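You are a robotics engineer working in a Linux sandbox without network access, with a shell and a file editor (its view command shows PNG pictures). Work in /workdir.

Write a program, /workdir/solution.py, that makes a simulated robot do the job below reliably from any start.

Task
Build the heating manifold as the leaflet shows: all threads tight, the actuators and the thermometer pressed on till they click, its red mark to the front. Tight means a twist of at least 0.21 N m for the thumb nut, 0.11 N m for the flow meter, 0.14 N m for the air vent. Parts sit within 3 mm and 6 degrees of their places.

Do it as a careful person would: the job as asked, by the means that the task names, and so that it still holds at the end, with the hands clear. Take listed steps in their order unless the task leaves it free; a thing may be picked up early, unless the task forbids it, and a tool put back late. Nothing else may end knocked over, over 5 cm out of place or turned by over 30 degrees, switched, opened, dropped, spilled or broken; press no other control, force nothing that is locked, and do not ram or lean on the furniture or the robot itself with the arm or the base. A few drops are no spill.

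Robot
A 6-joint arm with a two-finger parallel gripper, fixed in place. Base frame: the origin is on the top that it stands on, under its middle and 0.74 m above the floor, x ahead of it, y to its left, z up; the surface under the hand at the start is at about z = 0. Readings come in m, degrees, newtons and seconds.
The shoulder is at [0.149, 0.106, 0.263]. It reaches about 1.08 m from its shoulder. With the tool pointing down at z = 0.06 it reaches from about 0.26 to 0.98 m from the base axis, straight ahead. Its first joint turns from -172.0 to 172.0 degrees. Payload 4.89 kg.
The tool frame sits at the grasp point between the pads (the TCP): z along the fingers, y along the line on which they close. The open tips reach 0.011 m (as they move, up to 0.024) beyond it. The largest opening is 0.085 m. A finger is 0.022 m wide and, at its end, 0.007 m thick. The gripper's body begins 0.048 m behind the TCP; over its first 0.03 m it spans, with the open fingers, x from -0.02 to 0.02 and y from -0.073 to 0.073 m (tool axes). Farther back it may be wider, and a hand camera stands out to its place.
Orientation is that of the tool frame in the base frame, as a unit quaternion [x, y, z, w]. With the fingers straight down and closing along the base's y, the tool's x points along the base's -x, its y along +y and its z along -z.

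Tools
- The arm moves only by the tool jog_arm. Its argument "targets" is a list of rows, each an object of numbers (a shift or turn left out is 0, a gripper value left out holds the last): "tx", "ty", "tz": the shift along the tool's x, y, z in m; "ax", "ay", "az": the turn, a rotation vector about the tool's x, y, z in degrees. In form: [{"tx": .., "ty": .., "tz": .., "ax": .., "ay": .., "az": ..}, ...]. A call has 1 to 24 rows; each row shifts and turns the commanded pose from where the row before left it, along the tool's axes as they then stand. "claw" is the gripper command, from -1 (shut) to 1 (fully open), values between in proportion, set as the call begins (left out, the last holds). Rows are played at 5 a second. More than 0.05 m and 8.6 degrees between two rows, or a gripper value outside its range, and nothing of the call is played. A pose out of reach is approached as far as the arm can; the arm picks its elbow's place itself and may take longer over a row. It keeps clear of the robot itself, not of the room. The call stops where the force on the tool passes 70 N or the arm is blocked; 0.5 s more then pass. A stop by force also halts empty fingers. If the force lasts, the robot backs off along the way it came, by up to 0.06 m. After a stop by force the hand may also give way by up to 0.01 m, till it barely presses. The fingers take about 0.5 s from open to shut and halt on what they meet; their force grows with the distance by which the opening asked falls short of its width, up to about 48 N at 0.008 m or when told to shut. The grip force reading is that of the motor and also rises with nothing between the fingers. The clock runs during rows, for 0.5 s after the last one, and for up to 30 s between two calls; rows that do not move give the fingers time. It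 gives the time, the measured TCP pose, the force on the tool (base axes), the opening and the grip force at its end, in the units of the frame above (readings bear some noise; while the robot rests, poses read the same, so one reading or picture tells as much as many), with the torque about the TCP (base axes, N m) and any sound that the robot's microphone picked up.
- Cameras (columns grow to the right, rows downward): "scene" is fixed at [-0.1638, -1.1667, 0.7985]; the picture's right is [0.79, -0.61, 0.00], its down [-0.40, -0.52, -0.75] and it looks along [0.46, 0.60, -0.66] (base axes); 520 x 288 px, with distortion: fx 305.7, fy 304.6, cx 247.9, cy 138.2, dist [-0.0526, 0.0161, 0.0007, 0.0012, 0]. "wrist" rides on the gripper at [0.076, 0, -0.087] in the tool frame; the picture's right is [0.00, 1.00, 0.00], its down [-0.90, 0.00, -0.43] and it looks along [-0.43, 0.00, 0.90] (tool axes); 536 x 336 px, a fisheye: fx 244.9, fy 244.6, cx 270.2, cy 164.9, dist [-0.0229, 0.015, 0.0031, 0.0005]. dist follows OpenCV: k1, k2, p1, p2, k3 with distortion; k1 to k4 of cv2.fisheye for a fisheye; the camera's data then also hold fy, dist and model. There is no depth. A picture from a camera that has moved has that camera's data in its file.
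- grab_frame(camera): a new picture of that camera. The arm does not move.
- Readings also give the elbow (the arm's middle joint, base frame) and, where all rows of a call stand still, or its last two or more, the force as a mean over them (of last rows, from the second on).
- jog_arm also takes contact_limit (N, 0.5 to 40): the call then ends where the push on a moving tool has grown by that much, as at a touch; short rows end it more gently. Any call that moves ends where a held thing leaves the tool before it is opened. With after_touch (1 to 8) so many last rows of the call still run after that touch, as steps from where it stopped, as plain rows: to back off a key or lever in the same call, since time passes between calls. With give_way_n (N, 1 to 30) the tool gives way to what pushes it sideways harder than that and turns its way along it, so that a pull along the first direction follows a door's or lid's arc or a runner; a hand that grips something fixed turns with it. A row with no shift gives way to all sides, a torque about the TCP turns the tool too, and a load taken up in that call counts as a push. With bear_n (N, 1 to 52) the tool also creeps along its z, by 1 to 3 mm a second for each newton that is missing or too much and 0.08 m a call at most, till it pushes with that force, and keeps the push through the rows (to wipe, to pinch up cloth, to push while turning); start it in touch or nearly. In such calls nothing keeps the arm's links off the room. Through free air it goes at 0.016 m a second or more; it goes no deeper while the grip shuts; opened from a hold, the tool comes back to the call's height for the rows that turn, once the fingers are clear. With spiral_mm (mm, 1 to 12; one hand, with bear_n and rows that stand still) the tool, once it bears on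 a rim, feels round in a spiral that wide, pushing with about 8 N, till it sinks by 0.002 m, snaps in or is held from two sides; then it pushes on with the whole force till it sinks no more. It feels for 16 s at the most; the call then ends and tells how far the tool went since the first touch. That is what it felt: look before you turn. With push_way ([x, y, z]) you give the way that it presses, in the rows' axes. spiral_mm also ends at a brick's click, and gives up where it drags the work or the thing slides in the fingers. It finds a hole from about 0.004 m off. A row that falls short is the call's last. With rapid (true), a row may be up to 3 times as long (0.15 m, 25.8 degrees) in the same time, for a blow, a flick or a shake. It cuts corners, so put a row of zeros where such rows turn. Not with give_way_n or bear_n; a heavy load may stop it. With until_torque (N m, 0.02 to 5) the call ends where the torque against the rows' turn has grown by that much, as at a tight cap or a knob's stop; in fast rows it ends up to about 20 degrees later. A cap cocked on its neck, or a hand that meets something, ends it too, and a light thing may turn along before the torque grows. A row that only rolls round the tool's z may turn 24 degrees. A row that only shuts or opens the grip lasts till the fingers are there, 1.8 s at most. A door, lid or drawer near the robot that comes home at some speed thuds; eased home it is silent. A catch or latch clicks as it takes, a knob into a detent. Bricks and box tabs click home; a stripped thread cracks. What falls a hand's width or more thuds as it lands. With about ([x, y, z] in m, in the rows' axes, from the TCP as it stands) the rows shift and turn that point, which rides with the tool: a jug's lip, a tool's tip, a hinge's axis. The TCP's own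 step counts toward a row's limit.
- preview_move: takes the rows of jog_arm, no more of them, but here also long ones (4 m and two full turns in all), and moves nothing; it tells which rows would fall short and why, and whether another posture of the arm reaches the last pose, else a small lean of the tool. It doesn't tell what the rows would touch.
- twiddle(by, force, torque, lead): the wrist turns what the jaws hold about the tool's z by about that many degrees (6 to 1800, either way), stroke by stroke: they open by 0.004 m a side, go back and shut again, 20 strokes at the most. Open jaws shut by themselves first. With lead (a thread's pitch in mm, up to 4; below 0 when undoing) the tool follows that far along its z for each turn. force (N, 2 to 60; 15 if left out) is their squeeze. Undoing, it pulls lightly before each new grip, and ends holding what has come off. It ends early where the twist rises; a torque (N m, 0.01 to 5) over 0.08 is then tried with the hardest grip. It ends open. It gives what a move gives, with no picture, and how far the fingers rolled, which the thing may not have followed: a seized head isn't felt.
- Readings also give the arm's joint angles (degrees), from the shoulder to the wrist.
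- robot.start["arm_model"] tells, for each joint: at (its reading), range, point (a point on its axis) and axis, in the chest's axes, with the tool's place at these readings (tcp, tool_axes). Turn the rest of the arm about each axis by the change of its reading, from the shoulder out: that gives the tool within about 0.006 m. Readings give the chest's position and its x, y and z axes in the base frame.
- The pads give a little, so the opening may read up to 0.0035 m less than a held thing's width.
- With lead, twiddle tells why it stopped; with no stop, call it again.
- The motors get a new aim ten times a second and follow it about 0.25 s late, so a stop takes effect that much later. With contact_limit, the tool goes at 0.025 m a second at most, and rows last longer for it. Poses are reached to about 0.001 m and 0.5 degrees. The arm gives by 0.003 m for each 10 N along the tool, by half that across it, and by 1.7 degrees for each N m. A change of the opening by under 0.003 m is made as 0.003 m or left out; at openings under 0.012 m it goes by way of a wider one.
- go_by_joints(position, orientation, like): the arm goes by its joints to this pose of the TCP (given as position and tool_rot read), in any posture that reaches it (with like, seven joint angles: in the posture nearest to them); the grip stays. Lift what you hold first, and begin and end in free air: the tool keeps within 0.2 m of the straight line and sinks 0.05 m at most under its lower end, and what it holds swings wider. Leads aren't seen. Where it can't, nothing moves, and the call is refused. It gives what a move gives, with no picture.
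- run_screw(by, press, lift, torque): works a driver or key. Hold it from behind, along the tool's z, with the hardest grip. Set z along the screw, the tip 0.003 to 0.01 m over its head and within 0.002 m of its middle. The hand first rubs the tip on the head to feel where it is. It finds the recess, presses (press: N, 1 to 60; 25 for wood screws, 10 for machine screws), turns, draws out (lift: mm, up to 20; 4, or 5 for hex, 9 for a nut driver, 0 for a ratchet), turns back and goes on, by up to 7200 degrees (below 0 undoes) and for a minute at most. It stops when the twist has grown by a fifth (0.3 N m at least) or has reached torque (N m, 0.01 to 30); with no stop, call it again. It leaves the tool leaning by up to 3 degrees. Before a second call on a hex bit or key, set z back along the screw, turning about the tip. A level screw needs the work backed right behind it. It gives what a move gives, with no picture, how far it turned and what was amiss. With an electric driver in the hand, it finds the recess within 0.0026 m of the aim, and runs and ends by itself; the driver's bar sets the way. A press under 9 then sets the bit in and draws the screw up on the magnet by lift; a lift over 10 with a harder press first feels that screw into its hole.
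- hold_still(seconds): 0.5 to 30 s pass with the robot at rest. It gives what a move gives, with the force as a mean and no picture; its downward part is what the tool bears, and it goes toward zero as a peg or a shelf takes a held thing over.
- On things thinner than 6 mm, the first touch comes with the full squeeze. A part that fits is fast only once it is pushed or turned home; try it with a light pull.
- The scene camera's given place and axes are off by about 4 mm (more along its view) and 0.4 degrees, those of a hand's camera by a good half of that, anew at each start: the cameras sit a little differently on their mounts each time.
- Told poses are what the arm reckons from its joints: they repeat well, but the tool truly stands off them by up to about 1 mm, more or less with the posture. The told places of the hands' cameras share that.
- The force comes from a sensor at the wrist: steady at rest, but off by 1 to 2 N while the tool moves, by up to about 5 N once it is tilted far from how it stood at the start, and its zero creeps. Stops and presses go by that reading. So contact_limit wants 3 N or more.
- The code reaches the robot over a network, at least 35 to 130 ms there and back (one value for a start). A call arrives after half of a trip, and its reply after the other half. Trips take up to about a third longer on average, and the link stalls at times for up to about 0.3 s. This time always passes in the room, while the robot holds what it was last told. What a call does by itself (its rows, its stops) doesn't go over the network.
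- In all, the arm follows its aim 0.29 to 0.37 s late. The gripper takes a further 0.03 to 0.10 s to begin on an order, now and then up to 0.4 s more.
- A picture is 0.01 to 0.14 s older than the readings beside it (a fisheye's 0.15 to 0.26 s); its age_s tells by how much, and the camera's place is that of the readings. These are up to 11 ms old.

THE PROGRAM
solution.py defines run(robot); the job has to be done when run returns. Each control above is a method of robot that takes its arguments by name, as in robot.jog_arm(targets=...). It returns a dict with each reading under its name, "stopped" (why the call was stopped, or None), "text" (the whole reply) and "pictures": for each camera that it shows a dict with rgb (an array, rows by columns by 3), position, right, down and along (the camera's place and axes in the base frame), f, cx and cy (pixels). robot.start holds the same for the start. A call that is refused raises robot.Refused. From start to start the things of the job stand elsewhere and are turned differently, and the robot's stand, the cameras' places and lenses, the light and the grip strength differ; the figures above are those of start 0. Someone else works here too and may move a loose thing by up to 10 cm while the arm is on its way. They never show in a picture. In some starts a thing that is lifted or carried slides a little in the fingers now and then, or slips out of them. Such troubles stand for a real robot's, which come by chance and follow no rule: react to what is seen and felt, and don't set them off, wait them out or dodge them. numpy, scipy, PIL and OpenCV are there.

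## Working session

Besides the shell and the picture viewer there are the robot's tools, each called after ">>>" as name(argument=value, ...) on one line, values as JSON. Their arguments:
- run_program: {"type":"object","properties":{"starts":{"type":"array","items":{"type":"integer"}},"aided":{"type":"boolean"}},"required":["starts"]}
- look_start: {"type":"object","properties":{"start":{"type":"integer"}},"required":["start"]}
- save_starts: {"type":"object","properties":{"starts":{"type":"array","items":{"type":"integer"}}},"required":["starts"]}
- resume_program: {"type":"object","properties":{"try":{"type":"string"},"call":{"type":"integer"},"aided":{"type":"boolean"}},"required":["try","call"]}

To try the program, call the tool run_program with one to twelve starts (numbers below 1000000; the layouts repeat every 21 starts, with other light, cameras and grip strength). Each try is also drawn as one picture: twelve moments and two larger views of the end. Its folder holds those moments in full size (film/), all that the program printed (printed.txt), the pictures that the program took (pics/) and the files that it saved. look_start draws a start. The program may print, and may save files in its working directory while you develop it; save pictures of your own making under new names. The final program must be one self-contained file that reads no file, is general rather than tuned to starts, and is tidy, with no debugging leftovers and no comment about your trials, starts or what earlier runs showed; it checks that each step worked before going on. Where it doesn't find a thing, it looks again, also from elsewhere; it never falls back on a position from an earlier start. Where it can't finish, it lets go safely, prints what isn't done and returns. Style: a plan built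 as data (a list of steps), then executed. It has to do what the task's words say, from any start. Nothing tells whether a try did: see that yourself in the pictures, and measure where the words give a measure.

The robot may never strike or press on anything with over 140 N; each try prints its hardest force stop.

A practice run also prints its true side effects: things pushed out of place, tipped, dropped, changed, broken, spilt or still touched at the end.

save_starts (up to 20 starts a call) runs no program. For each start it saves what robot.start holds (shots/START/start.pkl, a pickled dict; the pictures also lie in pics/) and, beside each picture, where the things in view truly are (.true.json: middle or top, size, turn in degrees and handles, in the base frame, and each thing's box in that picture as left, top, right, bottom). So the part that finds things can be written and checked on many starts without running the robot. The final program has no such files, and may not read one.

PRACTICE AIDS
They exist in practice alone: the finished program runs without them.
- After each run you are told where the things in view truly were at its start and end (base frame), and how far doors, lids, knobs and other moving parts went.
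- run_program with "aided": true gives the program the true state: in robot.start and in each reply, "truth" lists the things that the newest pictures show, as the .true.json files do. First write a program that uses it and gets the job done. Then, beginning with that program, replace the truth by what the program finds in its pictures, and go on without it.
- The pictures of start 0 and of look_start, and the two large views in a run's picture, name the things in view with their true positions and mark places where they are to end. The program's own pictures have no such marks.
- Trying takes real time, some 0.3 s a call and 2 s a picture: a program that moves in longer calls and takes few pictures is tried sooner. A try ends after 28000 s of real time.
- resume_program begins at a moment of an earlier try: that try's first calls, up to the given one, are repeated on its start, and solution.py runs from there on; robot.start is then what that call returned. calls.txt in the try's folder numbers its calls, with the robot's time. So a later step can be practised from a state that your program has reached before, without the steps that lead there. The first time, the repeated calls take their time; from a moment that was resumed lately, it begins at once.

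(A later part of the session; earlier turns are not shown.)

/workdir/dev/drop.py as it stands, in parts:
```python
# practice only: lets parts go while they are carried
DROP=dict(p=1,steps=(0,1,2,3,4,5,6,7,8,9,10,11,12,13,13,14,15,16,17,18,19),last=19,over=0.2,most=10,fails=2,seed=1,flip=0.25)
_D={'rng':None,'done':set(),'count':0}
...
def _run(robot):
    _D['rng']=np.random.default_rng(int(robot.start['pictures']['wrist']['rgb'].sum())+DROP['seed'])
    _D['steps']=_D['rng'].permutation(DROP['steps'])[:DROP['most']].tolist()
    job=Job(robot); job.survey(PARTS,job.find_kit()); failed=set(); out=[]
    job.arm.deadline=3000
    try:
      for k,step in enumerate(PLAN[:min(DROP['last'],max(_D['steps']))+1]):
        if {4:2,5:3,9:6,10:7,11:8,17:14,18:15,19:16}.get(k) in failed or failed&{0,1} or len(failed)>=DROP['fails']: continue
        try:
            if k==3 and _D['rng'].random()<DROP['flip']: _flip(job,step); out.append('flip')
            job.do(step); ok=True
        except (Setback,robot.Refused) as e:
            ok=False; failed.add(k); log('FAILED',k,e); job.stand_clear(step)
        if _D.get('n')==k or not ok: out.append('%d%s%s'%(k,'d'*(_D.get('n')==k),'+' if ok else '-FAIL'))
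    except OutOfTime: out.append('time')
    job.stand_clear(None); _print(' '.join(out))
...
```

```bash
cd /workdir; cat src/30_vision.py
```

```text
# ---------------------------------------------------------------- seeing

GLARE = 230


class View:
    """A picture with its camera. mount corrects the camera's told place, in the camera's axes, and gains its colour cast."""

    def __init__(self, picture, mount, gains, tool, opening):
        self.rgb = picture["rgb"]
        u, _, v = np.linalg.svd(np.array([picture["right"], picture["down"], picture["along"]], float).T)
        self.told = pose(np.array(picture["position"]) * 1000, u @ v)
        self.focal = np.array([picture["f"], picture["fy"]], float)
        self.centre = np.array([picture["cx"], picture["cy"]], float)
        self.lens = np.array(picture["dist"], float)
        self.tool, self.of_changes = tool, False
        self.remount(mount)
        self.usable = self._usable(opening)
        self.rebalance(gains)

    def remount(self, mount):
        self.T = self.told @ mount
        self.eye = self.T[:3, 3]

    def rebalance(self, gains):
        r, g, b = cv2.split(np.float32(np.minimum(self.rgb * gains, 255)))
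        self.tones = np.dstack([0.3 * r + 0.55 * g + 0.15 * b, 1.2 * (r - g), 1.5 * (g - b)])
        self.dimness = 10 + 0.3 * np.median(self.tones[self.usable > 0, 0])
        scale = np.float32(self.usable / (self.tones[..., 0] + self.dimness))[..., None]
        self.slopes = [cv2.Sobel(self.tones, -1, dx, 1 - dx, scale=1 / 8) * scale for dx in (1, 0)]
        self.paints = self._paints(*(cv2.GaussianBlur(c, (0, 0), 0.6) for c in (r, g, b)))
        steepest = cv2.dilate(np.linalg.norm(np.dstack(self.slopes), axis=-1), np.ones((7, 7)))
        self.crisp = np.clip(steepest / 0.04 - 0.5, 0, 1)[..., None]  # a glare on the wood is grey too, but has no edges
        self.may_be = self.paints.copy()  # brass in a glare shows white
        self.may_be[..., BRASS] = np.maximum(self.paints[..., BRASS], np.clip((self.tones[..., 0] - GLARE) / 30 + 1, 0, 0.8))

    def _usable(self, opening):
        """Pixels that show the room, not the lens's rim or the hand."""
        mask = np.zeros(self.rgb.shape[:2], np.uint8)
        mask[3:-3, 3:-3] = 1
        v, u = np.indices(mask.shape)
        mask[np.hypot(u - self.centre[0], v - self.centre[1]) > 1.04 * self.focal[0]] = 0
        mask[self.shadow(placed(hand_solids(opening, with_camera=False), self.tool))] = 0
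        return mask

    def shadow(self, solids):
        """The pixels that some solids take up."""
        mask = np.zeros(self.rgb.shape[:2], np.uint8)
        for solid in solids:
            corners = self.project(apply(solid.at, solid.skin(max(12, np.max(solid.high - solid.low) / 8))))
            cv2.fillConvexPoly(mask, cv2.convexHull(np.round(corners).astype(np.int32)), 1)
        return cv2.dilate(mask, np.ones((5, 5), np.uint8)) > 0

    def _usual(self, image, share):
        """What an image of values from 0 to 1 mostly is around each pixel, but at least a share of what it is on wood."""
        wood = max(np.percentile(image[self.usable > 0], 70), 0.2)
        coarse = np.where(self.usable > 0, image, wood)[2::4, 2::4]
        around = cv2.medianBlur(np.uint8(np.clip(coarse, 0, 1) * 255), 25).astype(np.float32) / 255
        return np.maximum(cv2.resize(around, image.shape[::-1]), share * wood)

    def _paints(self, r, g, b):
        """How surely each pixel is red, blue, brass or grey (white and black too), as against the wood around it."""
        warmth, light = (r - b) / (r + 12), r / 255
        wood = self._usual(warmth, 0.6)
        red = np.clip(((r - g) / (r + 12) - 0.6 * wood - 0.15) / 0.15, 0, 1)
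        blue = np.clip(((b - r) / (b + 12) - 0.15) / 0.15, 0, 1)
        brass = np.clip(((g - b) / (g + 12) - 0.7 * wood - 0.11) / 0.12, 0, 1 - red)
        grey = np.maximum((0.85 - warmth / wood) / 0.35, (0.55 - light / self._usual(light, 0.2)) / 0.15)
        return np.dstack([red, blue, brass, np.clip(grey, 0, (1 - red - brass) * (1 - blue))]).astype(np.float32)

    def without(self, earlier, distance):
        """This view with its colours blanked wherever an earlier one from the same place shows the same."""
        rays = self.rays(np.dstack(np.indices(self.usable.shape)[::-1]))
        old = earlier.sample(earlier.tones, earlier.project(self.eye + distance * rays)).reshape(self.tones.shape)
        glared = old[..., 0] >= GLARE
        exposure = np.median(((self.tones[..., 0] + 1) / (old[..., 0] + 1))[(self.usable > 0) & ~glared])
        low = np.minimum(old * exposure, 255)
        high = np.where(glared[..., None], np.maximum(low, old), low)
        off = np.linalg.norm(self.tones - np.clip(self.tones, cv2.erode(low, None), cv2.dilate(high, None)), axis=-1) / (low[..., 0] + self.dimness)
        view = copy.copy(self)
        view.of_changes, view.changed = True, cv2.morphologyEx(np.float32(cv2.medianBlur(off, 3) > 0.06), cv2.MORPH_CLOSE, np.ones((5, 5)))
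        view.alike = self.usable * (1 - view.changed) * ~glared
        view.paints = view.may_be = self.may_be * view.changed[..., None]
        return view

    def looks_on(self, block, frame):
        """The pixels whose rays meet the top of a block."""
        v, u = np.mgrid[2:self.rgb.shape[0]:4, 2:self.rgb.shape[1]:4]
        rays = self.rays(np.c_[u.ravel(), v.ravel()]) @ frame[:3, :3]
        hit = np.isfinite(block.entry(apply(inverse(frame), self.eye), rays, 10.0))
        return cv2.resize(np.uint8(hit.reshape(u.shape)), self.rgb.shape[1::-1], interpolation=cv2.INTER_NEAREST)

    def project(self, points, T=None):
        T = self.T if T is None else T
        x, y, z = np.moveaxis((points - T[:3, 3]) @ T[:3, :3], -1, 0)
        k, r = self.lens, np.hypot(x, y) + 1e-9
        a = np.minimum(np.arctan2(r, z), 1.5)
        a2 = a * a
        scale = a * (1 + a2 * (k[0] + a2 * (k[1] + a2 * (k[2] + a2 * k[3])))) / r
        return np.stack([x * scale, y * scale], -1) * self.focal + self.centre

    def rays(self, pixels):
        plain = ((np.asarray(pixels, float) - self.centre) / self.focal).reshape(-1, 1, 2)
        plain = cv2.fisheye.undistortPoints(plain, np.eye(3), self.lens).reshape(-1, 2)
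        return unit(np.c_[plain, np.ones(len(plain))]) @ self.T[:3, :3].T

    def sample(self, image, pixels):
        """The image's values at an array of pixel positions (0 outside)."""
        where = np.asarray(pixels, np.float32).reshape(-1, 2)
        count = len(where)
        where = np.vstack([where, np.zeros((-count % 512 or 512, 2), np.float32)]).reshape(-1, 512, 2)
        values = cv2.remap(image, where, None, cv2.INTER_LINEAR)
        return values.reshape(-1, *image.shape[2:])[:count].reshape(np.shape(pixels)[:-1] + image.shape[2:])

    def shows(self, points):
        return self.sample(self.usable, self.project(points)) > 0


class Outline:
    """The edges of a model that one view should show, and how strong the picture's edges are near them."""
    STEP = 0.5

    def __init__(self, view, solids, T, reach, gap, cover=()):
        self.view = view
        eye = apply(inverse(T), view.eye)
        points, tangents = [], []
        for solid in solids:
            if solid.drawn:
                p, t = solid.edges(apply(inverse(solid.at), eye), gap)
                points.append(apply(solid.at, p))
                tangents.append(t @ solid.at[:3, :3].T)
        points, tangents = np.vstack(points), np.vstack(tangents)
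        keep = np.flatnonzero(view.shows(apply(T, points)))
        rays, depth = unit(points[keep] - eye), np.linalg.norm(points[keep] - eye, axis=1)
        seen = first_hit(solids, eye, rays, 0.15)[0] > depth - 0.5
        seen &= first_hit(cover, view.eye, rays @ T[:3, :3].T, -1.0)[0] > depth - 4
        self.keep = keep = keep[seen]
        self.points = points[keep]
        self.pixels = view.project(apply(T, self.points))
        along = unit(view.project(apply(T, self.points + 0.1 * tangents[keep])) - self.pixels)
        self.normals = along[:, ::-1] * (1, -1)
        self.offsets = np.arange(-reach, reach + 0.01, self.STEP)
        across = np.arange(-reach - 0.5, reach + 0.51, self.STEP)
        grid = self.pixels[:, None] + across[:, None] * self.normals[:, None]
        tones = sum(view.sample(view.tones, grid + side * along[:, None]) for side in (-1, 0, 1)) / 3
        self.change = np.linalg.norm(tones[:, 2:] - tones[:, :-2], axis=-1) / (tones[:, 1:-1, 0] + view.dimness)
        self.change *= view.sample(view.usable, grid[:, 1:-1])

    def misses(self, T, camera=None):
        """How far, across the edges, the model at T lies from where this outline was drawn."""
        return np.sum((self.view.project(apply(T, self.points), camera) - self.pixels) * self.normals, -1)

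    def merits(self, T, shifts):
        """For each shift of the model at T, how much of the outline then lies on edges of the picture."""
        pixels = self.view.project(apply(T, self.points) + shifts[:, None])
        across = sum(self.view.sample(self.view.slopes[k], pixels) * self.normals[:, k, None] for k in (0, 1))
        change = np.sum(across ** 2, axis=-1)
        return np.sum(change / (change + 0.1 ** 2), axis=1)

    def peaks(self):
        """The picture's edges on each normal: their offsets and weights (0 where there is none)."""
        before, here, after = self.change[:, :-2], self.change[:, 1:-1], self.change[:, 2:]
        bend = np.minimum(before - 2 * here + after, -1e-6)
        offsets = self.offsets[1:-1] + self.STEP * np.clip(0.5 * (before - after) / bend, -0.5, 0.5)
        return offsets, (here > before) * (here >= after) * here ** 2 / (here ** 2 + 0.05 ** 2)

    def matches(self, misses, width):
        """The edge that each point is drawn to from where it lies now, and the weight of that match."""
        offsets, weights = self.peaks()
        weights = weights * np.exp(-0.5 * ((offsets - misses[:, None]) / width) ** 2)
        rows, best = np.arange(len(weights)), weights.argmax(1)
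        return offsets[rows, best], weights[rows, best]


def solve(outlines, misses_of, sigma, widths, start=None):
    """Finds the parameters that lay the outlines on the pictures' edges.

    misses_of(x) gives each outline's misses; sigma is how far each parameter may be from start."""
    sigma = np.asarray(sigma, float)
    free = np.flatnonzero(sigma)
    start = np.zeros(len(sigma)) if start is None else start
    x, now = np.zeros(len(sigma)), np.concatenate(misses_of(np.zeros(len(sigma))))
    slopes = np.stack([(np.concatenate(misses_of(np.eye(len(sigma))[k] * 0.05)) - now) / 0.05 for k in free], 1)
    for width in widths:
        misses = misses_of(x)
        found = [outline.matches(m, width) for outline, m in zip(outlines, misses)]
        errors = np.concatenate([f[0] for f in found]) - np.concatenate(misses)
        weights = np.concatenate([f[1] for f in found])
        prior = sigma[free] ** -2.0
        normal = slopes.T @ (weights[:, None] * slopes) + np.diag(prior)
        x[free] += np.linalg.solve(normal, slopes.T @ (weights * errors) - prior * (x - start)[free])
    return x


def calibrate(views, T):
    """Fits the plate's place and the camera's true mount together, from views at several rolls."""
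    mount = np.eye(4)
    for reach, widths in ((7, (4, 3, 2)), (3, (1.5, 1, 1)), (2, (0.8, 0.7, 0.6))):
        outlines = [Outline(view, PLATE.solids, T, reach, 3) for view in views]

        def misses_of(x):
            return [outline.misses(nudged(T, x[:6]), view.T @ nudged(np.eye(4), x[6:12] + np.r_[x[12 + 3 * k:15 + 3 * k], 0, 0, 0]))
                    for k, (view, outline) in enumerate(zip(views, outlines))]

        told = np.r_[np.zeros(6), -mount[:3, 3], -turn_of(mount[:3, :3]), np.zeros(3 * len(views))]
        x = solve(outlines, misses_of, [5, 5, 0.1, 0, 0, 1] + [1, 1, 1, 0.1, 0.1, 0.1] + [0.08] * 3 * len(views), widths, told)
        T, mount = nudged(T, x[:6]), mount @ nudged(np.eye(4), x[6:12])
        for view in views:
            view.remount(mount)
    return T, mount


def white_balance(views, T):
    """The gains for red, green and blue that give the plate at T its own grey."""
    points = apply(T, np.mgrid[-60:61:5, -80:81:5, 16:17].reshape(3, -1).T)
    colours = np.vstack([view.sample(view.rgb, view.project(points))[view.shows(points)] for view in views]) + 0.5
    colours = colours[colours.max(1) <= np.percentile(colours.max(1), 60)]
    gains = (0.96, 1, 1.025) / np.mean(colours / colours[:, 1:2], axis=0)
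    return gains / gains.min()


class Sighting:
    """Lays the model of one kind of part on some views, near a given place."""

    def __init__(self, views, kind, near, others, most=2):
        self.kind, self.others, self.gap = kind, others, 4 if kind.long else 2.5
        middle = apply(near, kind.middle)
        shares = {view: view.shows(apply(near, kind.halo[::7])).mean() for view in views}
        views = [view for view in views if shares[view] > 0.3]
        self.views = sorted(views, key=lambda view: np.sum((view.eye - middle) ** 2 * (2, 2, 1)) / shares[view] ** 3 / (1 + view.of_changes))[:most]
        self.covers = [others.in_line(view.eye, middle, kind.radius + 10) for view in self.views]

    def _outlines(self, T, reach):
        return [Outline(view, self.kind.solids, T, reach, self.gap, cover) for view, cover in zip(self.views, self.covers)]

    def fit(self, T, sigma, reaches=(6, 2.5), axes=np.eye(3)):
        """The pose near T that suits the pictures' edges; sigma holds three shifts and three turns in the given axes."""
        middle, total = pose(self.kind.middle), np.zeros(6)
        for reach in reaches if self.views else ():
            def moved(x):
                return nudged(T @ middle, np.r_[axes @ x[:3], axes @ x[3:]]) @ inverse(middle)

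            outlines = self._outlines(T, reach)
            x = solve(outlines, lambda x: [o.misses(moved(x)) for o in outlines], sigma, reach * np.array([0.55, 0.4, 0.3]), -total)
            T, total = moved(x), total + x
        return T

    def likeliest(self, T, shifts, count):
        """T at those few of some shifts where the pictures have the most edges along the part's."""
        merits, picks = sum((outline.merits(T, shifts) for outline in self._outlines(T, 1)), -1e-6 * np.linalg.norm(shifts, axis=1)), []
        for _ in range(count):
            picks.append(shifts[merits.argmax()])
            merits[np.linalg.norm(shifts - picks[-1], axis=1) < 1.9] = -1
        return [shifted(T, shift) for shift in picks]

    def settle(self, T, sigma, reach):
        """The best fit within some reach of T on its level."""
        starts = self.likeliest(T, lattice((-reach, reach), (-reach, reach), (0, 0)), 3)
        return max((self.fit(start, sigma, (3, 2)) for start in starts), key=self.score)

    def sweep(self, T, reach):
        """As settle, for something large whose turn is only roughly known."""
        coarse, shifts = copy.copy(self), 3 * lattice((-reach // 3, reach // 3), (-reach // 3, reach // 3), (0, 0))
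        coarse.gap = 16
        starts = [coarse.likeliest(T @ flat(0, 0, 0, yaw), shifts, 1)[0] for yaw in range(-16, 17, 2)]
        return max((coarse.fit(start, (3, 3, 0, 0, 0, 2), (4, 2.5)) for start in starts), key=coarse.edge_match)

    def _colour_match(self, T, shifts):
        """For each shift of T: how well the part's colours fill its shape and end at its border."""
        right, judged = 0.0, 10.0
        points, middle = apply(T, self.kind.probes), apply(T, self.kind.middle)
        for view, cover in zip(self.views, self.covers):
            eye, rays = apply(inverse(T), view.eye), unit(points - view.eye)
            depth, index = first_hit(self.kind.solids, eye, rays @ T[:3, :3], 0.8)
            around = first_hit(self.kind.solids, eye, rays @ T[:3, :3], -2.0)[1] < 0
            counts = (around | (index >= 0)) & (self.kind.paints[index] != ANY) & (first_hit(cover, view.eye, rays)[0] >= depth - 4)
            pixels = view.project(points[counts]) + (view.project(middle + shifts) - view.project(middle))[:, None]
            seen = view.sample(view.usable, pixels)
            inside, outside = (seen * view.sample(paints, pixels)[:, np.arange(counts.sum()), self.kind.paints[index[counts]]]
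                               for paints in (view.may_be, view.paints))
            right = right + inside @ ~around[counts]
            judged = judged + (0.2 + 0.8 * seen) @ ~around[counts] + outside @ around[counts]
        return right / judged * np.ones(len(shifts))

    def align(self, T, reach, axes=(X, Y)):
        """The best colour match, and the pose for it, among shifts of T along two axes."""
        steps = np.linspace(-reach, reach, 9)
        shifts = (steps[:, None, None] * axes[0] + steps[:, None] * axes[1]).reshape(-1, 3)
        match = self._colour_match(T, shifts) - 1e-3 * np.linalg.norm(shifts, axis=1)
        return match.max(), shifted(T, shifts[match.argmax()])

    def alike_share(self, T):
        """How much of what should show of the part at T is surely as it was, in a view of changes."""
        view, points = self.views[0], apply(T, self.kind.probes)
        rays = unit(points - view.eye)
        depth, index = first_hit(self.kind.solids, apply(inverse(T), view.eye), rays @ T[:3, :3], 0.8)
        pixels = view.project(points[(index >= 0) & (first_hit(self.covers[0], view.eye, rays)[0] >= depth - 4)])
        alike, changed = (view.sample(image, pixels).sum() for image in (view.alike, view.changed * view.usable))
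        return alike / (alike + changed + 0.1 * len(pixels) + 1)

    def edge_match(self, T, above=-np.inf):
        """How well the pictures show the part's edges at T, from 0 to 1; only those above some height on it count."""
        matches = [o.matches(np.zeros(len(o.points)), 0.7)[1][o.points[:, 2] > above] for o in self._outlines(T, 2)]
        return np.concatenate([[0.0] * 3] + matches).mean()

    def score(self, T):
        """How well the views bear the part out at T, from 0 to 1, by its colours and its edges."""
        return (self._colour_match(T, np.zeros((1, 3)))[0] + self.edge_match(T)) / 2

    def score_by_edges(self, T):
        """As score, with the edges counting for more than the colours."""
        return (self.score(T) + self.edge_match(T)) / 2

    def right_way_round(self, T):
        """An upright bar's pose, turned end for end if its ports and its union show that it lies that way."""
        ways = [self.fit(way, (2, 2, 0, 0, 0, 1), (4, 2.5)) for way in (T, T @ flat(0, 0, 0, 180))]
        return max(ways, key=lambda way: self.score(way) + self.edge_match(way, above=BAR_HEIGHT + 1))


def fit_held(view, kind, T, tip):
    """The pose of a held part that was at T, but may have slid or tipped between the fingers."""
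    sighting, axes = Sighting([view], kind, T, Crowd(ROBOT_STAND)), view.tool[:3, :3]
    pivot, found = view.tool @ pose(Z * (tip - 4)), []
    for by in (0, -6, 6, -13, 13):
        tipped = pivot @ pose(R=turn(Y * by)) @ inverse(pivot) @ T
        for start in [tipped] + sighting.likeliest(tipped, lattice((-7, 7), (-1, 1), (-5, 15)) @ axes.T, 3):
            fitted = sighting.fit(start, (1, 0.7, 1, 0.1, 0.7, 0.1), (3, 2), axes)
            x, _, z = (start - tipped)[:3, 3] @ axes
            found.append((sighting.edge_match(fitted) - 0.015 * abs(x) - 0.015 * min(abs(z), 4) - 0.1 * (by != 0), fitted))
    return max(found, key=lambda pair: pair[0])[1]


def toward_mark(view, T):
    """The thermometer's pose, turned about its stem so that x points from the hub to the red mark; None if they don't show."""
    grid = np.dstack(np.mgrid[-18:18.1:0.25, -18:18.1:0.25])
    points = apply(T, np.dstack([grid, grid[..., 0] * 0 + THERMOMETER.hold[2]]))
    tones = view.sample(view.tones, view.project(points))
    light, red = tones[..., 0], tones[..., 1] / (tones[..., 0] + view.dimness)

    def within(point, radius):
        return np.linalg.norm(grid - point, axis=-1) < radius

    def blob(image, size, where, radius):
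        smooth = cv2.GaussianBlur(image, (0, 0), 4 * size) * where
        weights = np.maximum(image - smooth.max() / 2, 0) * within(grid.reshape(-1, 2)[smooth.argmax()], radius) + 1e-9
        return np.tensordot(weights, grid, 2) / weights.sum(), smooth.max()

    hub = blob(np.median(light) - light - np.maximum(tones[..., 1], 0), 0.8, within(0, 5), 2.5)[0]
    mark, redness = blob(red - np.median(red), 1.5, within(hub, 14) & ~within(hub, 7), 7.5)
    if redness < 0.06 or abs(np.linalg.norm(mark - hub) - 11) > 1.5 or not view.shows(points[within(mark, 4)]).all():
        return None
    return T @ flat(0, 0, 0, heading(mark - hub))


class Chart:
    """The colours that views agree on over a level of some frame; with crisp, only those near an edge."""

    def __init__(self, views, weights, frame, extent, height, cell, crisp=False):
        self.frame, self.height, self.cell = frame, height, cell
        self.xs, self.ys = np.meshgrid(np.arange(*extent[0], cell), np.arange(*extent[1], cell), indexing="ij")
        points = apply(frame, np.dstack([self.xs, self.ys, self.xs * 0 + height]))
        total, seen = 0.0, 0.01
        for view, weight in zip(views, weights):
            pixels = view.project(points).astype(np.float32)
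            steep = unit(np.float32(view.eye - points))[..., 2:] ** 5
            weight = cv2.remap(weight, pixels, None, cv2.INTER_NEAREST) * steep
            paints = cv2.remap(view.paints * view.crisp if crisp else view.paints, pixels, None, cv2.INTER_LINEAR)
            total, seen = total + weight * paints, seen + weight
        self.paints = total / seen

    def spots(self, paint):
        """Small patches of one colour, as rows of score, x, y, z and yaw."""
        near, wide = (cv2.GaussianBlur(self.paints[..., paint], (0, 0), size / self.cell) for size in (10, 25))
        scores = near - wide
        i, j = np.nonzero((scores > 0.1) & (scores >= cv2.dilate(scores, np.ones((5, 5)))))
        return np.c_[scores[i, j], self.xs[i, j], self.ys[i, j], i * 0 + self.height, i * 0]

    def shapes(self, kind):
        """Places and turns where the colours suit a long part seen from above, as rows like those of spots."""
        top = kind.halo[kind.halo[:, 2] == kind.halo[:, 2].max()]
        probes = np.vstack([top * (0.93, 0.75, 1), top[::2] * (1.1, 1.3, 1)])
        index = first_hit(kind.solids, Z * 5000, unit(probes - Z * 5000))[1]
        groups = np.where(index < 0, -1, kind.paints[index])
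        worth = [(-1 if g < 0 else 1 if g == kind.paint else 0.4) / np.sum(groups == g) for g in groups]
        pad, size = math.ceil(1.4 * kind.radius / self.cell), math.ceil(20 / self.cell)
        level = np.pad(self.paints, ((pad, pad), (pad, pad), (0, 1)))
        i, j = np.nonzero(cv2.blur(self.paints[..., kind.paint] + self.paints[..., BRASS], (size, size)) > 0.5)
        cells = np.ravel_multi_index((i, j, 0 * i), level.shape)[:, None]
        found = []
        for yaw in range(0, kind.symmetry, 6):
            di, dj = np.round(probes @ turn(Z * yaw)[:2].T / self.cell).astype(int).T + pad
            scores = level.take(cells + np.ravel_multi_index((di, dj, kind.paints[index]), level.shape)) @ np.float32(worth)
            found.append(np.c_[scores, self.xs[i, j], self.ys[i, j], i * 0 + self.height, i * 0 + yaw][scores > 0.2])
        return np.vstack(found)

    def best(self, rows, count, length=25, width=25):
        """The poses of the best rows, no two within that length and width of each other at about one height."""
        places = []
        while len(rows) and len(places) < count:
            row = rows[rows[:, 0].argmax()]
            places.append(self.frame @ flat(*row[1:]))
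            rows = rows[np.any(np.abs((rows[:, 1:4] - row[1:4]) @ turn(Z * row[4])) > (length, width, 40), axis=1)]
        return places


def unexplained(view, solids, within=1):
    """For each colour, the pixels where it can't be owed to one of the solids."""
    solids = [] if view.of_changes else solids
    free = view.usable * within * ~view.shadow([solid for solid in solids if solid.paint == ANY])
    return np.dstack([free * ~view.shadow([s for s in solids if s.paint == paint]) for paint in range(ANY)]).astype(np.float32)
```

```bash
cd /workdir; sleep 120; cat /tmp/m1.txt /tmp/m2.txt | tail -20 | cut -c1-300; sed -i 's/over=0.2,most=10,fails=2,seed=1,flip=0.25/over=0.25,most=9,fails=2,seed=2,flip=0.3/; s/if k==3 and _D/if k==3 and job.bench.loose(STRAP) and _D/' dev/drop.py
```

```text
1 ok 5 calls 306 t1000 cpu25 setbacks 0 
23 ok 0 calls 324 t1015 cpu91 setbacks 11 Stopped: the flow meter could not be fitted. Not fitted: flo
```

```bash
cd /workdir; cat dev/mock.py | tail -30; cat dev/mk.sh; dev/mk.sh dev/dbg.py dev/drop.py; python -m pyflakes solution.py 2>&1 | head
```

```text
            return dict(pictures=dict(wrist=pic))
    def find_kit(j): S['job']=j; j.bench=Bench(K); return []
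    Job.find_kit=find_kit; real=lambda: rng.random()<0.15
    o={k:getattr(Bench,k) for k in('search','refresh','sits','track_manifold','is_bare','relocate_manifold')}
    def search(b,views,wanted,*a):
        known=list(b.things)
        if p and real() and len(wanted)==1: o['search'](b,views,wanted,*a)
        if len(known)<len(b.things) and bad(3): return True
        b.things=list(known)
        for k,T in L:
            if b.missing(wanted)[KIND[k]] and b._has_room(KIND[k],T) and not bad():
                if known and bad(3): T=b.resting(KIND[k],K@flat(rng.uniform(-200,160),rng.uniform(-300,400),30,rng.uniform(0,360))@pose(R=turn((X if KIND[k].long else Y)*rng.choice([0,90,180]))))
                b.things.append(Thing(KIND[k],T))
        return len(b.things)>len(known)
    def refresh(b,th,v):
        T=th.T; real() and o['refresh'](b,th,v); th.T=T; return not bad()
    def sits(b,th,places,v,e):
        real() and o['sits'](b,th,places,v,e); th.seated=np.bool_(not bad(2)); th.T=places[0] if th.seated else th.T; return th.seated
    def track(b,v,h,held):
        T=b.plate.T; real() and o['track_manifold'](b,v,h,held); b.move_manifold(T@inverse(b.plate.T)); return np.bool_(not bad())
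    def bare(b,*a): o['is_bare'](b,*a); return np.bool_(bad(0.5))
    Bench.search,Bench.refresh,Bench.sits,Bench.track_manifold,Bench.is_bare=search,refresh,sits,track,bare
    Bench.relocate_manifold=lambda b,v: real() and o['relocate_manifold'](Bench(K),v)
    G['fit_held']=lambda v,k,T,tip:T; G['toward_mark']=lambda v,T: None if bad() else T
    r=Robot(); out=io.StringIO(); t0=time.time()
    try:
        with contextlib.redirect_stdout(out): G['run'](r)
        lines=out.getvalue().splitlines(); print(seed,'ok',n,'calls',r.calls,'t%.0f'%r.t,'cpu%.0f'%(time.time()-t0),'setbacks',len(lines),lines[-1][:60] if lines and 'Stopped' in lines[-1] else '',flush=True)
    except Exception: print(seed,'CRASH',''.join(traceback.format_exc().splitlines(True)[-7:]),flush=True)
for s in sys.argv[2:]: trial(int(s),float(sys.argv[1]))
#!/bin/sh
cd /workdir; for f in src/*.py "$@"; do cat $f; printf '\n\n'; done > solution.py
python3.13: No module named pyflakes
```

>>> run_program(starts=[81,82,84,85,86,87,88,93], aided=true)

```text
start 81: the program ran to its end; ended at 2851 s after 1226 calls; force stops 0; side effects: none; picture: runs/031_start81/film.png
truly, at the start (base frame, m): flow bar middle [0.419, 0.03, 0.052], turned 45.0 degrees; return bar middle [0.362, 0.087, 0.051], turned 45.0 degrees; clamp strap middle [0.249, 0.086, 0.019], turned -45.0 degrees; clamp strap middle [0.416, 0.26, 0.013], turned 159.0 degrees; lock ring middle [0.576, -0.39, 0.011], turned 49.0 degrees; adapter ring middle [0.735, -0.429, 0.018], turned 165.0 degrees; lock ring middle [0.44, -0.27, 0.015], turned 130.0 degrees; adapter ring middle [0.8, -0.384, 0.018], turned -131.0 degrees; lock ring middle [1.026, -0.292, 0.015], turned -48.0 degrees; adapter ring middle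 [0.885, -0.219, 0.018], turned -67.0 degrees; thumb nut middle [0.958, -0.291, 0.02], turned -116.0 degrees; thumb nut middle [0.819, -0.295, 0.02], turned -72.0 degrees; flow meter middle [0.647, -0.364, 0.05], turned -45.0 degrees; valve actuator middle [0.813, -0.488, 0.038], turned -45.0 degrees; flow meter middle [0.689, -0.322, 0.05], turned -45.0 degrees; valve actuator middle [0.877, -0.424, 0.038], turned -45.0 degrees
truly, at the end (base frame, m): flow bar middle [0.618, -0.103, 0.058], turned -45.0 degrees; return bar middle [0.555, -0.167, 0.056], turned -45.0 degrees; clamp strap middle [0.675, -0.223, 0.075], turned -45.0 degrees; clamp strap middle [0.511, -0.061, 0.075], turned 135.0 degrees; lock ring middle [0.607, -0.092, 0.089], turned 94.0 degrees; lock ring middle [0.678, -0.163, 0.089], turned 166.0 degrees; lock ring middle [0.643, -0.128, 0.089], turned 58.0 degrees; thumb nut middle [0.675, -0.222, 0.09], turned 48.0 degrees; thumb nut middle [0.512, -0.061, 0.09], turned 28.0 degrees; flow meter middle [0.643, -0.127, 0.111], turned 90.0 degrees; valve actuator middle [0.579, -0.192, 0.107], turned -48.0 degrees; flow meter middle [0.678, -0.163, 0.111], turned 141.0 degrees; valve actuator middle [0.615, -0.227, 0.107], turned -70.0 degrees; flow meter middle [0.607, -0.092, 0.111], turned 2.0 degrees; valve actuator middle [0.544, -0.156, 0.107], turned -59.0 degrees; air vent middle [0.508, -0.121, 0.109], turned 48.0 degrees
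0d+ 1d+ 2d+ 6d+ 12d+ 13d-FAIL 15d+ 18d+ 19d+

start 82: the program ran to its end; ended at 1973 s after 910 calls; force stops 0; side effects: none; picture: runs/031_start82/film.png
truly, at the start (base frame, m): flow bar middle [0.318, -0.225, 0.052], turned 0.0 degrees; return bar middle [0.318, -0.145, 0.051], turned 0.0 degrees; clamp strap middle [0.269, -0.045, 0.013], turned 29.0 degrees; clamp strap middle [0.419, -0.059, 0.019], turned -103.0 degrees; lock ring middle [0.109, -0.645, 0.011], turned 128.0 degrees; adapter ring middle [0.033, -0.723, 0.006], turned 170.0 degrees; lock ring middle [0.176, -0.473, 0.023], turned 57.0 degrees; adapter ring middle [0.284, -0.805, 0.018], turned -171.0 degrees; lock ring middle [0.282, -0.713, 0.023], turned 120.0 degrees; adapter ring middle [0.346, -0.723, 0.018], turned -120.0 degrees; thumb nut middle [0.506, -0.831, 0.014], turned -84.0 degrees; thumb nut middle [0.448, -0.73, 0.02], turned -90.0 degrees; flow meter middle [0.2, -0.665, 0.05], turned -90.0 degrees; valve actuator middle [0.247, -0.884, 0.038], turned -178.0 degrees; flow meter middle [0.26, -0.665, 0.05], turned -90.0 degrees; valve actuator middle [0.32, -0.87, 0.038], turned -90.0 degrees
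truly, at the end (base frame, m): flow bar middle [0.365, -0.46, 0.058], turned -90.0 degrees; return bar middle [0.274, -0.46, 0.056], turned -90.0 degrees; clamp strap middle [0.32, -0.585, 0.075], turned -89.0 degrees; clamp strap middle [0.32, -0.354, 0.075], turned -90.0 degrees; lock ring middle [0.365, -0.544, 0.089], turned 160.0 degrees; lock ring middle [0.365, -0.445, 0.089], turned 71.0 degrees; adapter ring middle [0.275, -0.545, 0.084], turned -102.0 degrees; lock ring middle [0.365, -0.494, 0.089], turned 134.0 degrees; thumb nut middle [0.319, -0.585, 0.09], turned 159.0 degrees; thumb nut middle [0.32, -0.355, 0.09], turned -1.0 degrees; flow meter middle [0.365, -0.545, 0.111], turned 53.0 degrees; valve actuator middle [0.274, -0.445, 0.107], turned -166.0 degrees; flow meter middle [0.365, -0.495, 0.111], turned -60.0 degrees; valve actuator middle [0.315, -0.854, 0.038], turned -90.0 degrees; flow meter middle [0.365, -0.445, 0.111], turned 31.0 degrees; valve actuator middle [0.275, -0.495, 0.107], turned -90.0 degrees
0d+ 1d+ flip 5d+ 8d+ 13d+ 14d+ 15d+ 18d+

start 84: the program ran to its end; ended at 244 s after 108 calls; force stops 0; side effects: none; picture: runs/031_start84/film.png
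truly, at the start (base frame, m): flow bar middle [0.318, -0.275, 0.052], turned 0.0 degrees; return bar middle [0.318, -0.195, 0.051], turned 0.0 degrees; clamp strap middle [0.237, -0.115, 0.019], turned -90.0 degrees; clamp strap middle [0.382, -0.081, 0.013], turned -64.0 degrees; lock ring middle [0.193, -0.552, 0.023], turned 102.0 degrees; adapter ring middle [0.19, -0.779, 0.018], turned -78.0 degrees; lock ring middle [0.097, -0.58, 0.011], turned -179.0 degrees; adapter ring middle [0.325, -0.863, 0.018], turned -94.0 degrees; lock ring middle [0.363, -0.782, 0.023], turned 124.0 degrees; adapter ring middle [0.436, -0.843, 0.018], turned -141.0 degrees; thumb nut middle [0.501, -0.904, 0.01], turned -91.0 degrees; thumb nut middle [0.487, -0.779, 0.02], turned 124.0 degrees; flow meter middle [0.2, -0.715, 0.05], turned -90.0 degrees; valve actuator middle [0.214, -0.907, 0.038], turned -12.0 degrees; flow meter middle [0.26, -0.715, 0.05], turned -90.0 degrees; valve actuator middle [0.313, -0.928, 0.038], turned -128.0 degrees
truly, at the end (base frame, m): flow bar middle [0.365, -0.511, 0.058], turned -90.0 degrees; return bar middle [0.283, -0.485, 0.071], turned -85.0 degrees; clamp strap middle [0.237, -0.115, 0.019], turned -90.0 degrees; clamp strap middle [0.382, -0.081, 0.013], turned -64.0 degrees; lock ring middle [0.193, -0.552, 0.023], turned 102.0 degrees; adapter ring middle [0.19, -0.779, 0.018], turned -78.0 degrees; lock ring middle [0.097, -0.58, 0.011], turned -179.0 degrees; adapter ring middle [0.325, -0.863, 0.018], turned -94.0 degrees; lock ring middle [0.363, -0.782, 0.023], turned 124.0 degrees; adapter ring middle [0.436, -0.843, 0.018], turned -141.0 degrees; thumb nut middle [0.501, -0.904, 0.01], turned -91.0 degrees; thumb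 nut middle [0.487, -0.779, 0.02], turned 124.0 degrees; flow meter middle [0.2, -0.715, 0.05], turned -90.0 degrees; valve actuator middle [0.214, -0.907, 0.038], turned -12.0 degrees; flow meter middle [0.26, -0.715, 0.05], turned -90.0 degrees; valve actuator middle [0.313, -0.928, 0.038], turned -128.0 degrees
1d-FAIL

start 85: the program ran to its end; ended at 615 s after 190 calls; force stops 0; side effects: none; picture: runs/031_start85/film.png
truly, at the start (base frame, m): flow bar middle [0.318, -0.225, 0.052], turned 0.0 degrees; return bar middle [0.318, -0.145, 0.051], turned 0.0 degrees; clamp strap middle [0.237, -0.065, 0.019], turned -90.0 degrees; clamp strap middle [0.444, -0.014, 0.013], turned 22.0 degrees; lock ring middle [0.234, -0.725, 0.023], turned -136.0 degrees; adapter ring middle [0.068, -0.704, 0.006], turned -30.0 degrees; lock ring middle [0.126, -0.51, 0.015], turned -56.0 degrees; lock ring middle [0.35, -0.712, 0.023], turned -12.0 degrees; adapter ring middle [0.405, -0.787, 0.018], turned 175.0 degrees; thumb nut middle [0.489, -0.791, 0.02], turned -58.0 degrees; thumb nut middle [0.322, -0.788, 0.02], turned -85.0 degrees; flow meter middle [0.2, -0.665, 0.05], turned -90.0 degrees; valve actuator middle [0.23, -0.87, 0.038], turned -90.0 degrees; flow meter middle [0.26, -0.665, 0.05], turned -90.0 degrees; valve actuator middle [0.32, -0.87, 0.038], turned -90.0 degrees; flow meter middle [0.32, -0.665, 0.05], turned -90.0 degrees
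truly, at the end (base frame, m): flow bar middle [0.41, -0.296, 0.045], turned -55.0 degrees; return bar middle [0.318, -0.143, 0.051], turned 0.0 degrees; clamp strap middle [0.237, -0.065, 0.019], turned -90.0 degrees; clamp strap middle [0.444, -0.014, 0.013], turned 23.0 degrees; lock ring middle [0.234, -0.725, 0.023], turned -136.0 degrees; adapter ring middle [0.068, -0.704, 0.006], turned -30.0 degrees; lock ring middle [0.126, -0.51, 0.015], turned -56.0 degrees; adapter ring middle [0.48, -0.858, 0.018], turned -86.0 degrees; lock ring middle [0.35, -0.712, 0.023], turned -12.0 degrees; adapter ring middle [0.405, -0.787, 0.018], turned 175.0 degrees; thumb nut middle [0.489, -0.791, 0.02], turned -58.0 degrees; thumb nut middle [0.322, -0.788, 0.02], turned -85.0 degrees; flow meter middle [0.2, -0.665, 0.05], turned -90.0 degrees; valve actuator middle [0.23, -0.87, 0.038], turned -90.0 degrees; flow meter middle [0.26, -0.665, 0.05], turned -90.0 degrees; valve actuator middle [0.32, -0.87, 0.038], turned -90.0 degrees
0d-FAIL

start 86: the program ran to its end; ended at 1490 s after 668 calls; force stops 0; side effects: none; picture: runs/031_start86/film.png
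truly, at the start (base frame, m): flow bar middle [0.318, -0.175, 0.052], turned 0.0 degrees; return bar middle [0.318, -0.095, 0.051], turned 0.0 degrees; clamp strap middle [0.237, -0.015, 0.019], turned -90.0 degrees; clamp strap middle [0.471, 0.0, 0.013], turned 143.0 degrees; lock ring middle [0.155, -0.587, 0.023], turned 48.0 degrees; adapter ring middle [0.139, -0.748, 0.014], turned -104.0 degrees; lock ring middle [0.118, -0.685, 0.011], turned 163.0 degrees; adapter ring middle [0.34, -0.705, 0.018], turned 167.0 degrees; lock ring middle [0.469, -0.682, 0.023], turned 18.0 degrees; adapter ring middle [0.41, -0.747, 0.018], turned -90.0 degrees; thumb nut middle [0.477, -0.802, 0.02], turned 72.0 degrees; thumb nut middle [0.469, -0.735, 0.02], turned 25.0 degrees; flow meter middle [0.2, -0.615, 0.05], turned -90.0 degrees; valve actuator middle [0.23, -0.82, 0.038], turned -90.0 degrees; flow meter middle [0.26, -0.615, 0.05], turned -90.0 degrees; valve actuator middle [0.32, -0.82, 0.038], turned -90.0 degrees
truly, at the end (base frame, m): flow bar middle [0.365, -0.411, 0.058], turned -90.0 degrees; return bar middle [0.275, -0.41, 0.057], turned -90.0 degrees; clamp strap middle [0.319, -0.305, 0.075], turned -90.0 degrees; clamp strap middle [0.448, -0.339, 0.026], turned -180.0 degrees; lock ring middle [0.155, -0.587, 0.023], turned 47.0 degrees; adapter ring middle [0.138, -0.748, 0.014], turned -104.0 degrees; lock ring middle [0.118, -0.685, 0.011], turned 163.0 degrees; adapter ring middle [0.34, -0.705, 0.018], turned 167.0 degrees; lock ring middle [0.469, -0.682, 0.023], turned 17.0 degrees; adapter ring middle [0.41, -0.747, 0.018], turned -90.0 degrees; thumb nut middle [0.32, -0.305, 0.09], turned 22.0 degrees; thumb nut middle [0.469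, -0.735, 0.02], turned 25.0 degrees; flow meter middle [0.412, -0.585, 0.022], turned 105.0 degrees; valve actuator middle [0.23, -0.82, 0.038], turned -90.0 degrees; flow meter middle [0.365, -0.445, 0.111], turned 130.0 degrees; valve actuator middle [0.32, -0.82, 0.038], turned -90.0 degrees
1d+ 3d-FAIL 6d+ 7d+ 8-FAIL

start 87: the program ran to its end; ended at 2158 s after 993 calls; force stops 0; side effects: none; picture: runs/031_start87/film.png
truly, at the start (base frame, m): flow bar middle [0.318, -0.275, 0.052], turned 0.0 degrees; return bar middle [0.318, -0.195, 0.051], turned 0.0 degrees; clamp strap middle [0.237, -0.115, 0.019], turned -90.0 degrees; clamp strap middle [0.451, -0.098, 0.013], turned 160.0 degrees; lock ring middle [0.116, -0.558, 0.015], turned 93.0 degrees; adapter ring middle [0.063, -0.821, 0.006], turned 137.0 degrees; lock ring middle [0.125, -0.905, 0.011], turned 152.0 degrees; adapter ring middle [0.432, -0.84, 0.018], turned 145.0 degrees; lock ring middle [0.284, -0.865, 0.023], turned -14.0 degrees; adapter ring middle [0.489, -0.917, 0.018], turned -22.0 degrees; thumb nut middle [0.375, -0.764, 0.02], turned -29.0 degrees; thumb nut middle [0.315, -0.781, 0.02], turned 1.0 degrees; flow meter middle [0.2, -0.715, 0.05], turned -90.0 degrees; valve actuator middle [0.23, -0.92, 0.038], turned -90.0 degrees; flow meter middle [0.26, -0.715, 0.05], turned -90.0 degrees; valve actuator middle [0.32, -0.92, 0.038], turned -90.0 degrees
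truly, at the end (base frame, m): flow bar middle [0.365, -0.511, 0.058], turned -90.0 degrees; return bar middle [0.275, -0.511, 0.056], turned -90.0 degrees; clamp strap middle [0.32, -0.635, 0.076], turned -90.0 degrees; clamp strap middle [0.32, -0.405, 0.075], turned 90.0 degrees; lock ring middle [0.365, -0.595, 0.089], turned 100.0 degrees; adapter ring middle [0.063, -0.821, 0.006], turned 137.0 degrees; lock ring middle [0.365, -0.495, 0.089], turned -163.0 degrees; adapter ring middle [0.432, -0.84, 0.018], turned 145.0 degrees; lock ring middle [0.364, -0.544, 0.089], turned 2.0 degrees; adapter ring middle [0.489, -0.917, 0.018], turned -22.0 degrees; thumb nut middle [0.343, -0.682, 0.022], turned 9.0 degrees; thumb nut middle [0.32, -0.405, 0.09], turned 89.0 degrees; flow meter middle [0.364, -0.495, 0.111], turned -164.0 degrees; valve actuator middle [0.23, -0.92, 0.038], turned -90.0 degrees; flow meter middle [0.365, -0.545, 0.111], turned 53.0 degrees; valve actuator middle [0.32, -0.92, 0.038], turned -90.0 degrees
2d+ 5d-FAIL 8d+ 11d+ 12d+ 13d-FAIL

start 88: the program ran to its end; ended at 2348 s after 1082 calls; force stops 0; side effects: none; picture: runs/031_start88/film.png
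truly, at the start (base frame, m): flow bar middle [0.318, -0.275, 0.052], turned 0.0 degrees; return bar middle [0.318, -0.195, 0.051], turned 0.0 degrees; clamp strap middle [0.237, -0.115, 0.019], turned -90.0 degrees; clamp strap middle [0.431, -0.09, 0.013], turned -130.0 degrees; lock ring middle [0.136, -0.59, 0.017], turned 144.0 degrees; adapter ring middle [0.146, -0.768, 0.017], turned 35.0 degrees; lock ring middle [0.236, -0.848, 0.023], turned -167.0 degrees; adapter ring middle [0.32, -0.847, 0.018], turned -90.0 degrees; lock ring middle [0.307, -0.773, 0.023], turned 97.0 degrees; adapter ring middle [0.448, -0.842, 0.018], turned 131.0 degrees; thumb nut middle [0.386, -0.78, 0.02], turned -90.0 degrees; thumb nut middle [0.501, -0.745, 0.013], turned -74.0 degrees; flow meter middle [0.2, -0.715, 0.05], turned -90.0 degrees; valve actuator middle [0.23, -0.92, 0.038], turned -90.0 degrees; flow meter middle [0.26, -0.715, 0.05], turned -90.0 degrees; valve actuator middle [0.309, -0.925, 0.038], turned 157.0 degrees
truly, at the end (base frame, m): flow bar middle [0.359, -0.507, 0.058], turned -89.0 degrees; return bar middle [0.269, -0.508, 0.056], turned -90.0 degrees; clamp strap middle [0.313, -0.401, 0.075], turned -90.0 degrees; clamp strap middle [0.315, -0.632, 0.076], turned -90.0 degrees; lock ring middle [0.359, -0.591, 0.089], turned 129.0 degrees; adapter ring middle [0.27, -0.593, 0.084], turned -45.0 degrees; lock ring middle [0.358, -0.491, 0.089], turned -155.0 degrees; adapter ring middle [0.269, -0.543, 0.084], turned -104.0 degrees; lock ring middle [0.36, -0.542, 0.089], turned 97.0 degrees; thumb nut middle [0.313, -0.402, 0.09], turned 1.0 degrees; thumb nut middle [0.506, -0.744, 0.014], turned -65.0 degrees; flow meter middle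 [0.359, -0.592, 0.111], turned -130.0 degrees; valve actuator middle [0.226, -0.919, 0.038], turned -94.0 degrees; flow meter middle [0.359, -0.492, 0.111], turned -69.0 degrees; valve actuator middle [0.309, -0.925, 0.038], turned 157.0 degrees; flow meter middle [0.359, -0.542, 0.111], turned 34.0 degrees
0d+ 5-FAIL 6d+ 8d+ 11d+ 12d+ 13d+ 15d+

start 93: the program ran to its end; ended at 2079 s after 983 calls; force stops 0; side effects: none; picture: runs/031_start93/film.png
truly, at the start (base frame, m): flow bar middle [0.419, 0.03, 0.052], turned 45.0 degrees; return bar middle [0.362, 0.087, 0.051], turned 45.0 degrees; clamp strap middle [0.378, -0.192, 0.013], turned 99.0 degrees; clamp strap middle [0.329, 0.209, 0.013], turned -153.0 degrees; lock ring middle [0.549, -0.329, 0.023], turned 82.0 degrees; adapter ring middle [0.73, -0.506, 0.018], turned -29.0 degrees; lock ring middle [0.615, -0.437, 0.011], turned 24.0 degrees; adapter ring middle [0.773, -0.35, 0.018], turned -58.0 degrees; lock ring middle [1.039, -0.326, 0.015], turned 88.0 degrees; adapter ring middle [0.919, -0.235, 0.018], turned -151.0 degrees; thumb nut middle [0.825, -0.295, 0.02], turned 129.0 degrees; thumb nut middle [0.875, -0.202, 0.02], turned -135.0 degrees; flow meter middle [0.647, -0.364, 0.05], turned -45.0 degrees; valve actuator middle [0.813, -0.488, 0.038], turned -45.0 degrees; flow meter middle [0.689, -0.322, 0.05], turned -45.0 degrees; valve actuator middle [0.877, -0.424, 0.038], turned -45.0 degrees
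truly, at the end (base frame, m): flow bar middle [0.618, -0.103, 0.058], turned -45.0 degrees; return bar middle [0.555, -0.166, 0.056], turned -45.0 degrees; clamp strap middle [0.675, -0.222, 0.075], turned 135.0 degrees; clamp strap middle [0.512, -0.06, 0.075], turned 136.0 degrees; lock ring middle [0.643, -0.127, 0.089], turned 98.0 degrees; adapter ring middle [0.615, -0.227, 0.084], turned 32.0 degrees; lock ring middle [0.607, -0.091, 0.089], turned 48.0 degrees; lock ring middle [0.677, -0.162, 0.089], turned -105.0 degrees; thumb nut middle [0.512, -0.06, 0.09], turned -141.0 degrees; thumb nut middle [0.675, -0.222, 0.09], turned -133.0 degrees; flow meter middle [0.678, -0.162, 0.111], turned -122.0 degrees; valve actuator middle [0.544, -0.155, 0.107], turned -30.0 degrees; flow meter middle [0.607, -0.092, 0.111], turned 19.0 degrees; valve actuator middle [0.878, -0.424, 0.038], turned -49.0 degrees; flow meter middle [0.642, -0.127, 0.111], turned 78.0 degrees; valve actuator middle [0.579, -0.191, 0.107], turned -45.0 degrees
2d+ flip 3d+ 5d+ 6d+ 8d+ 13d+ 14d+ 15d+
```

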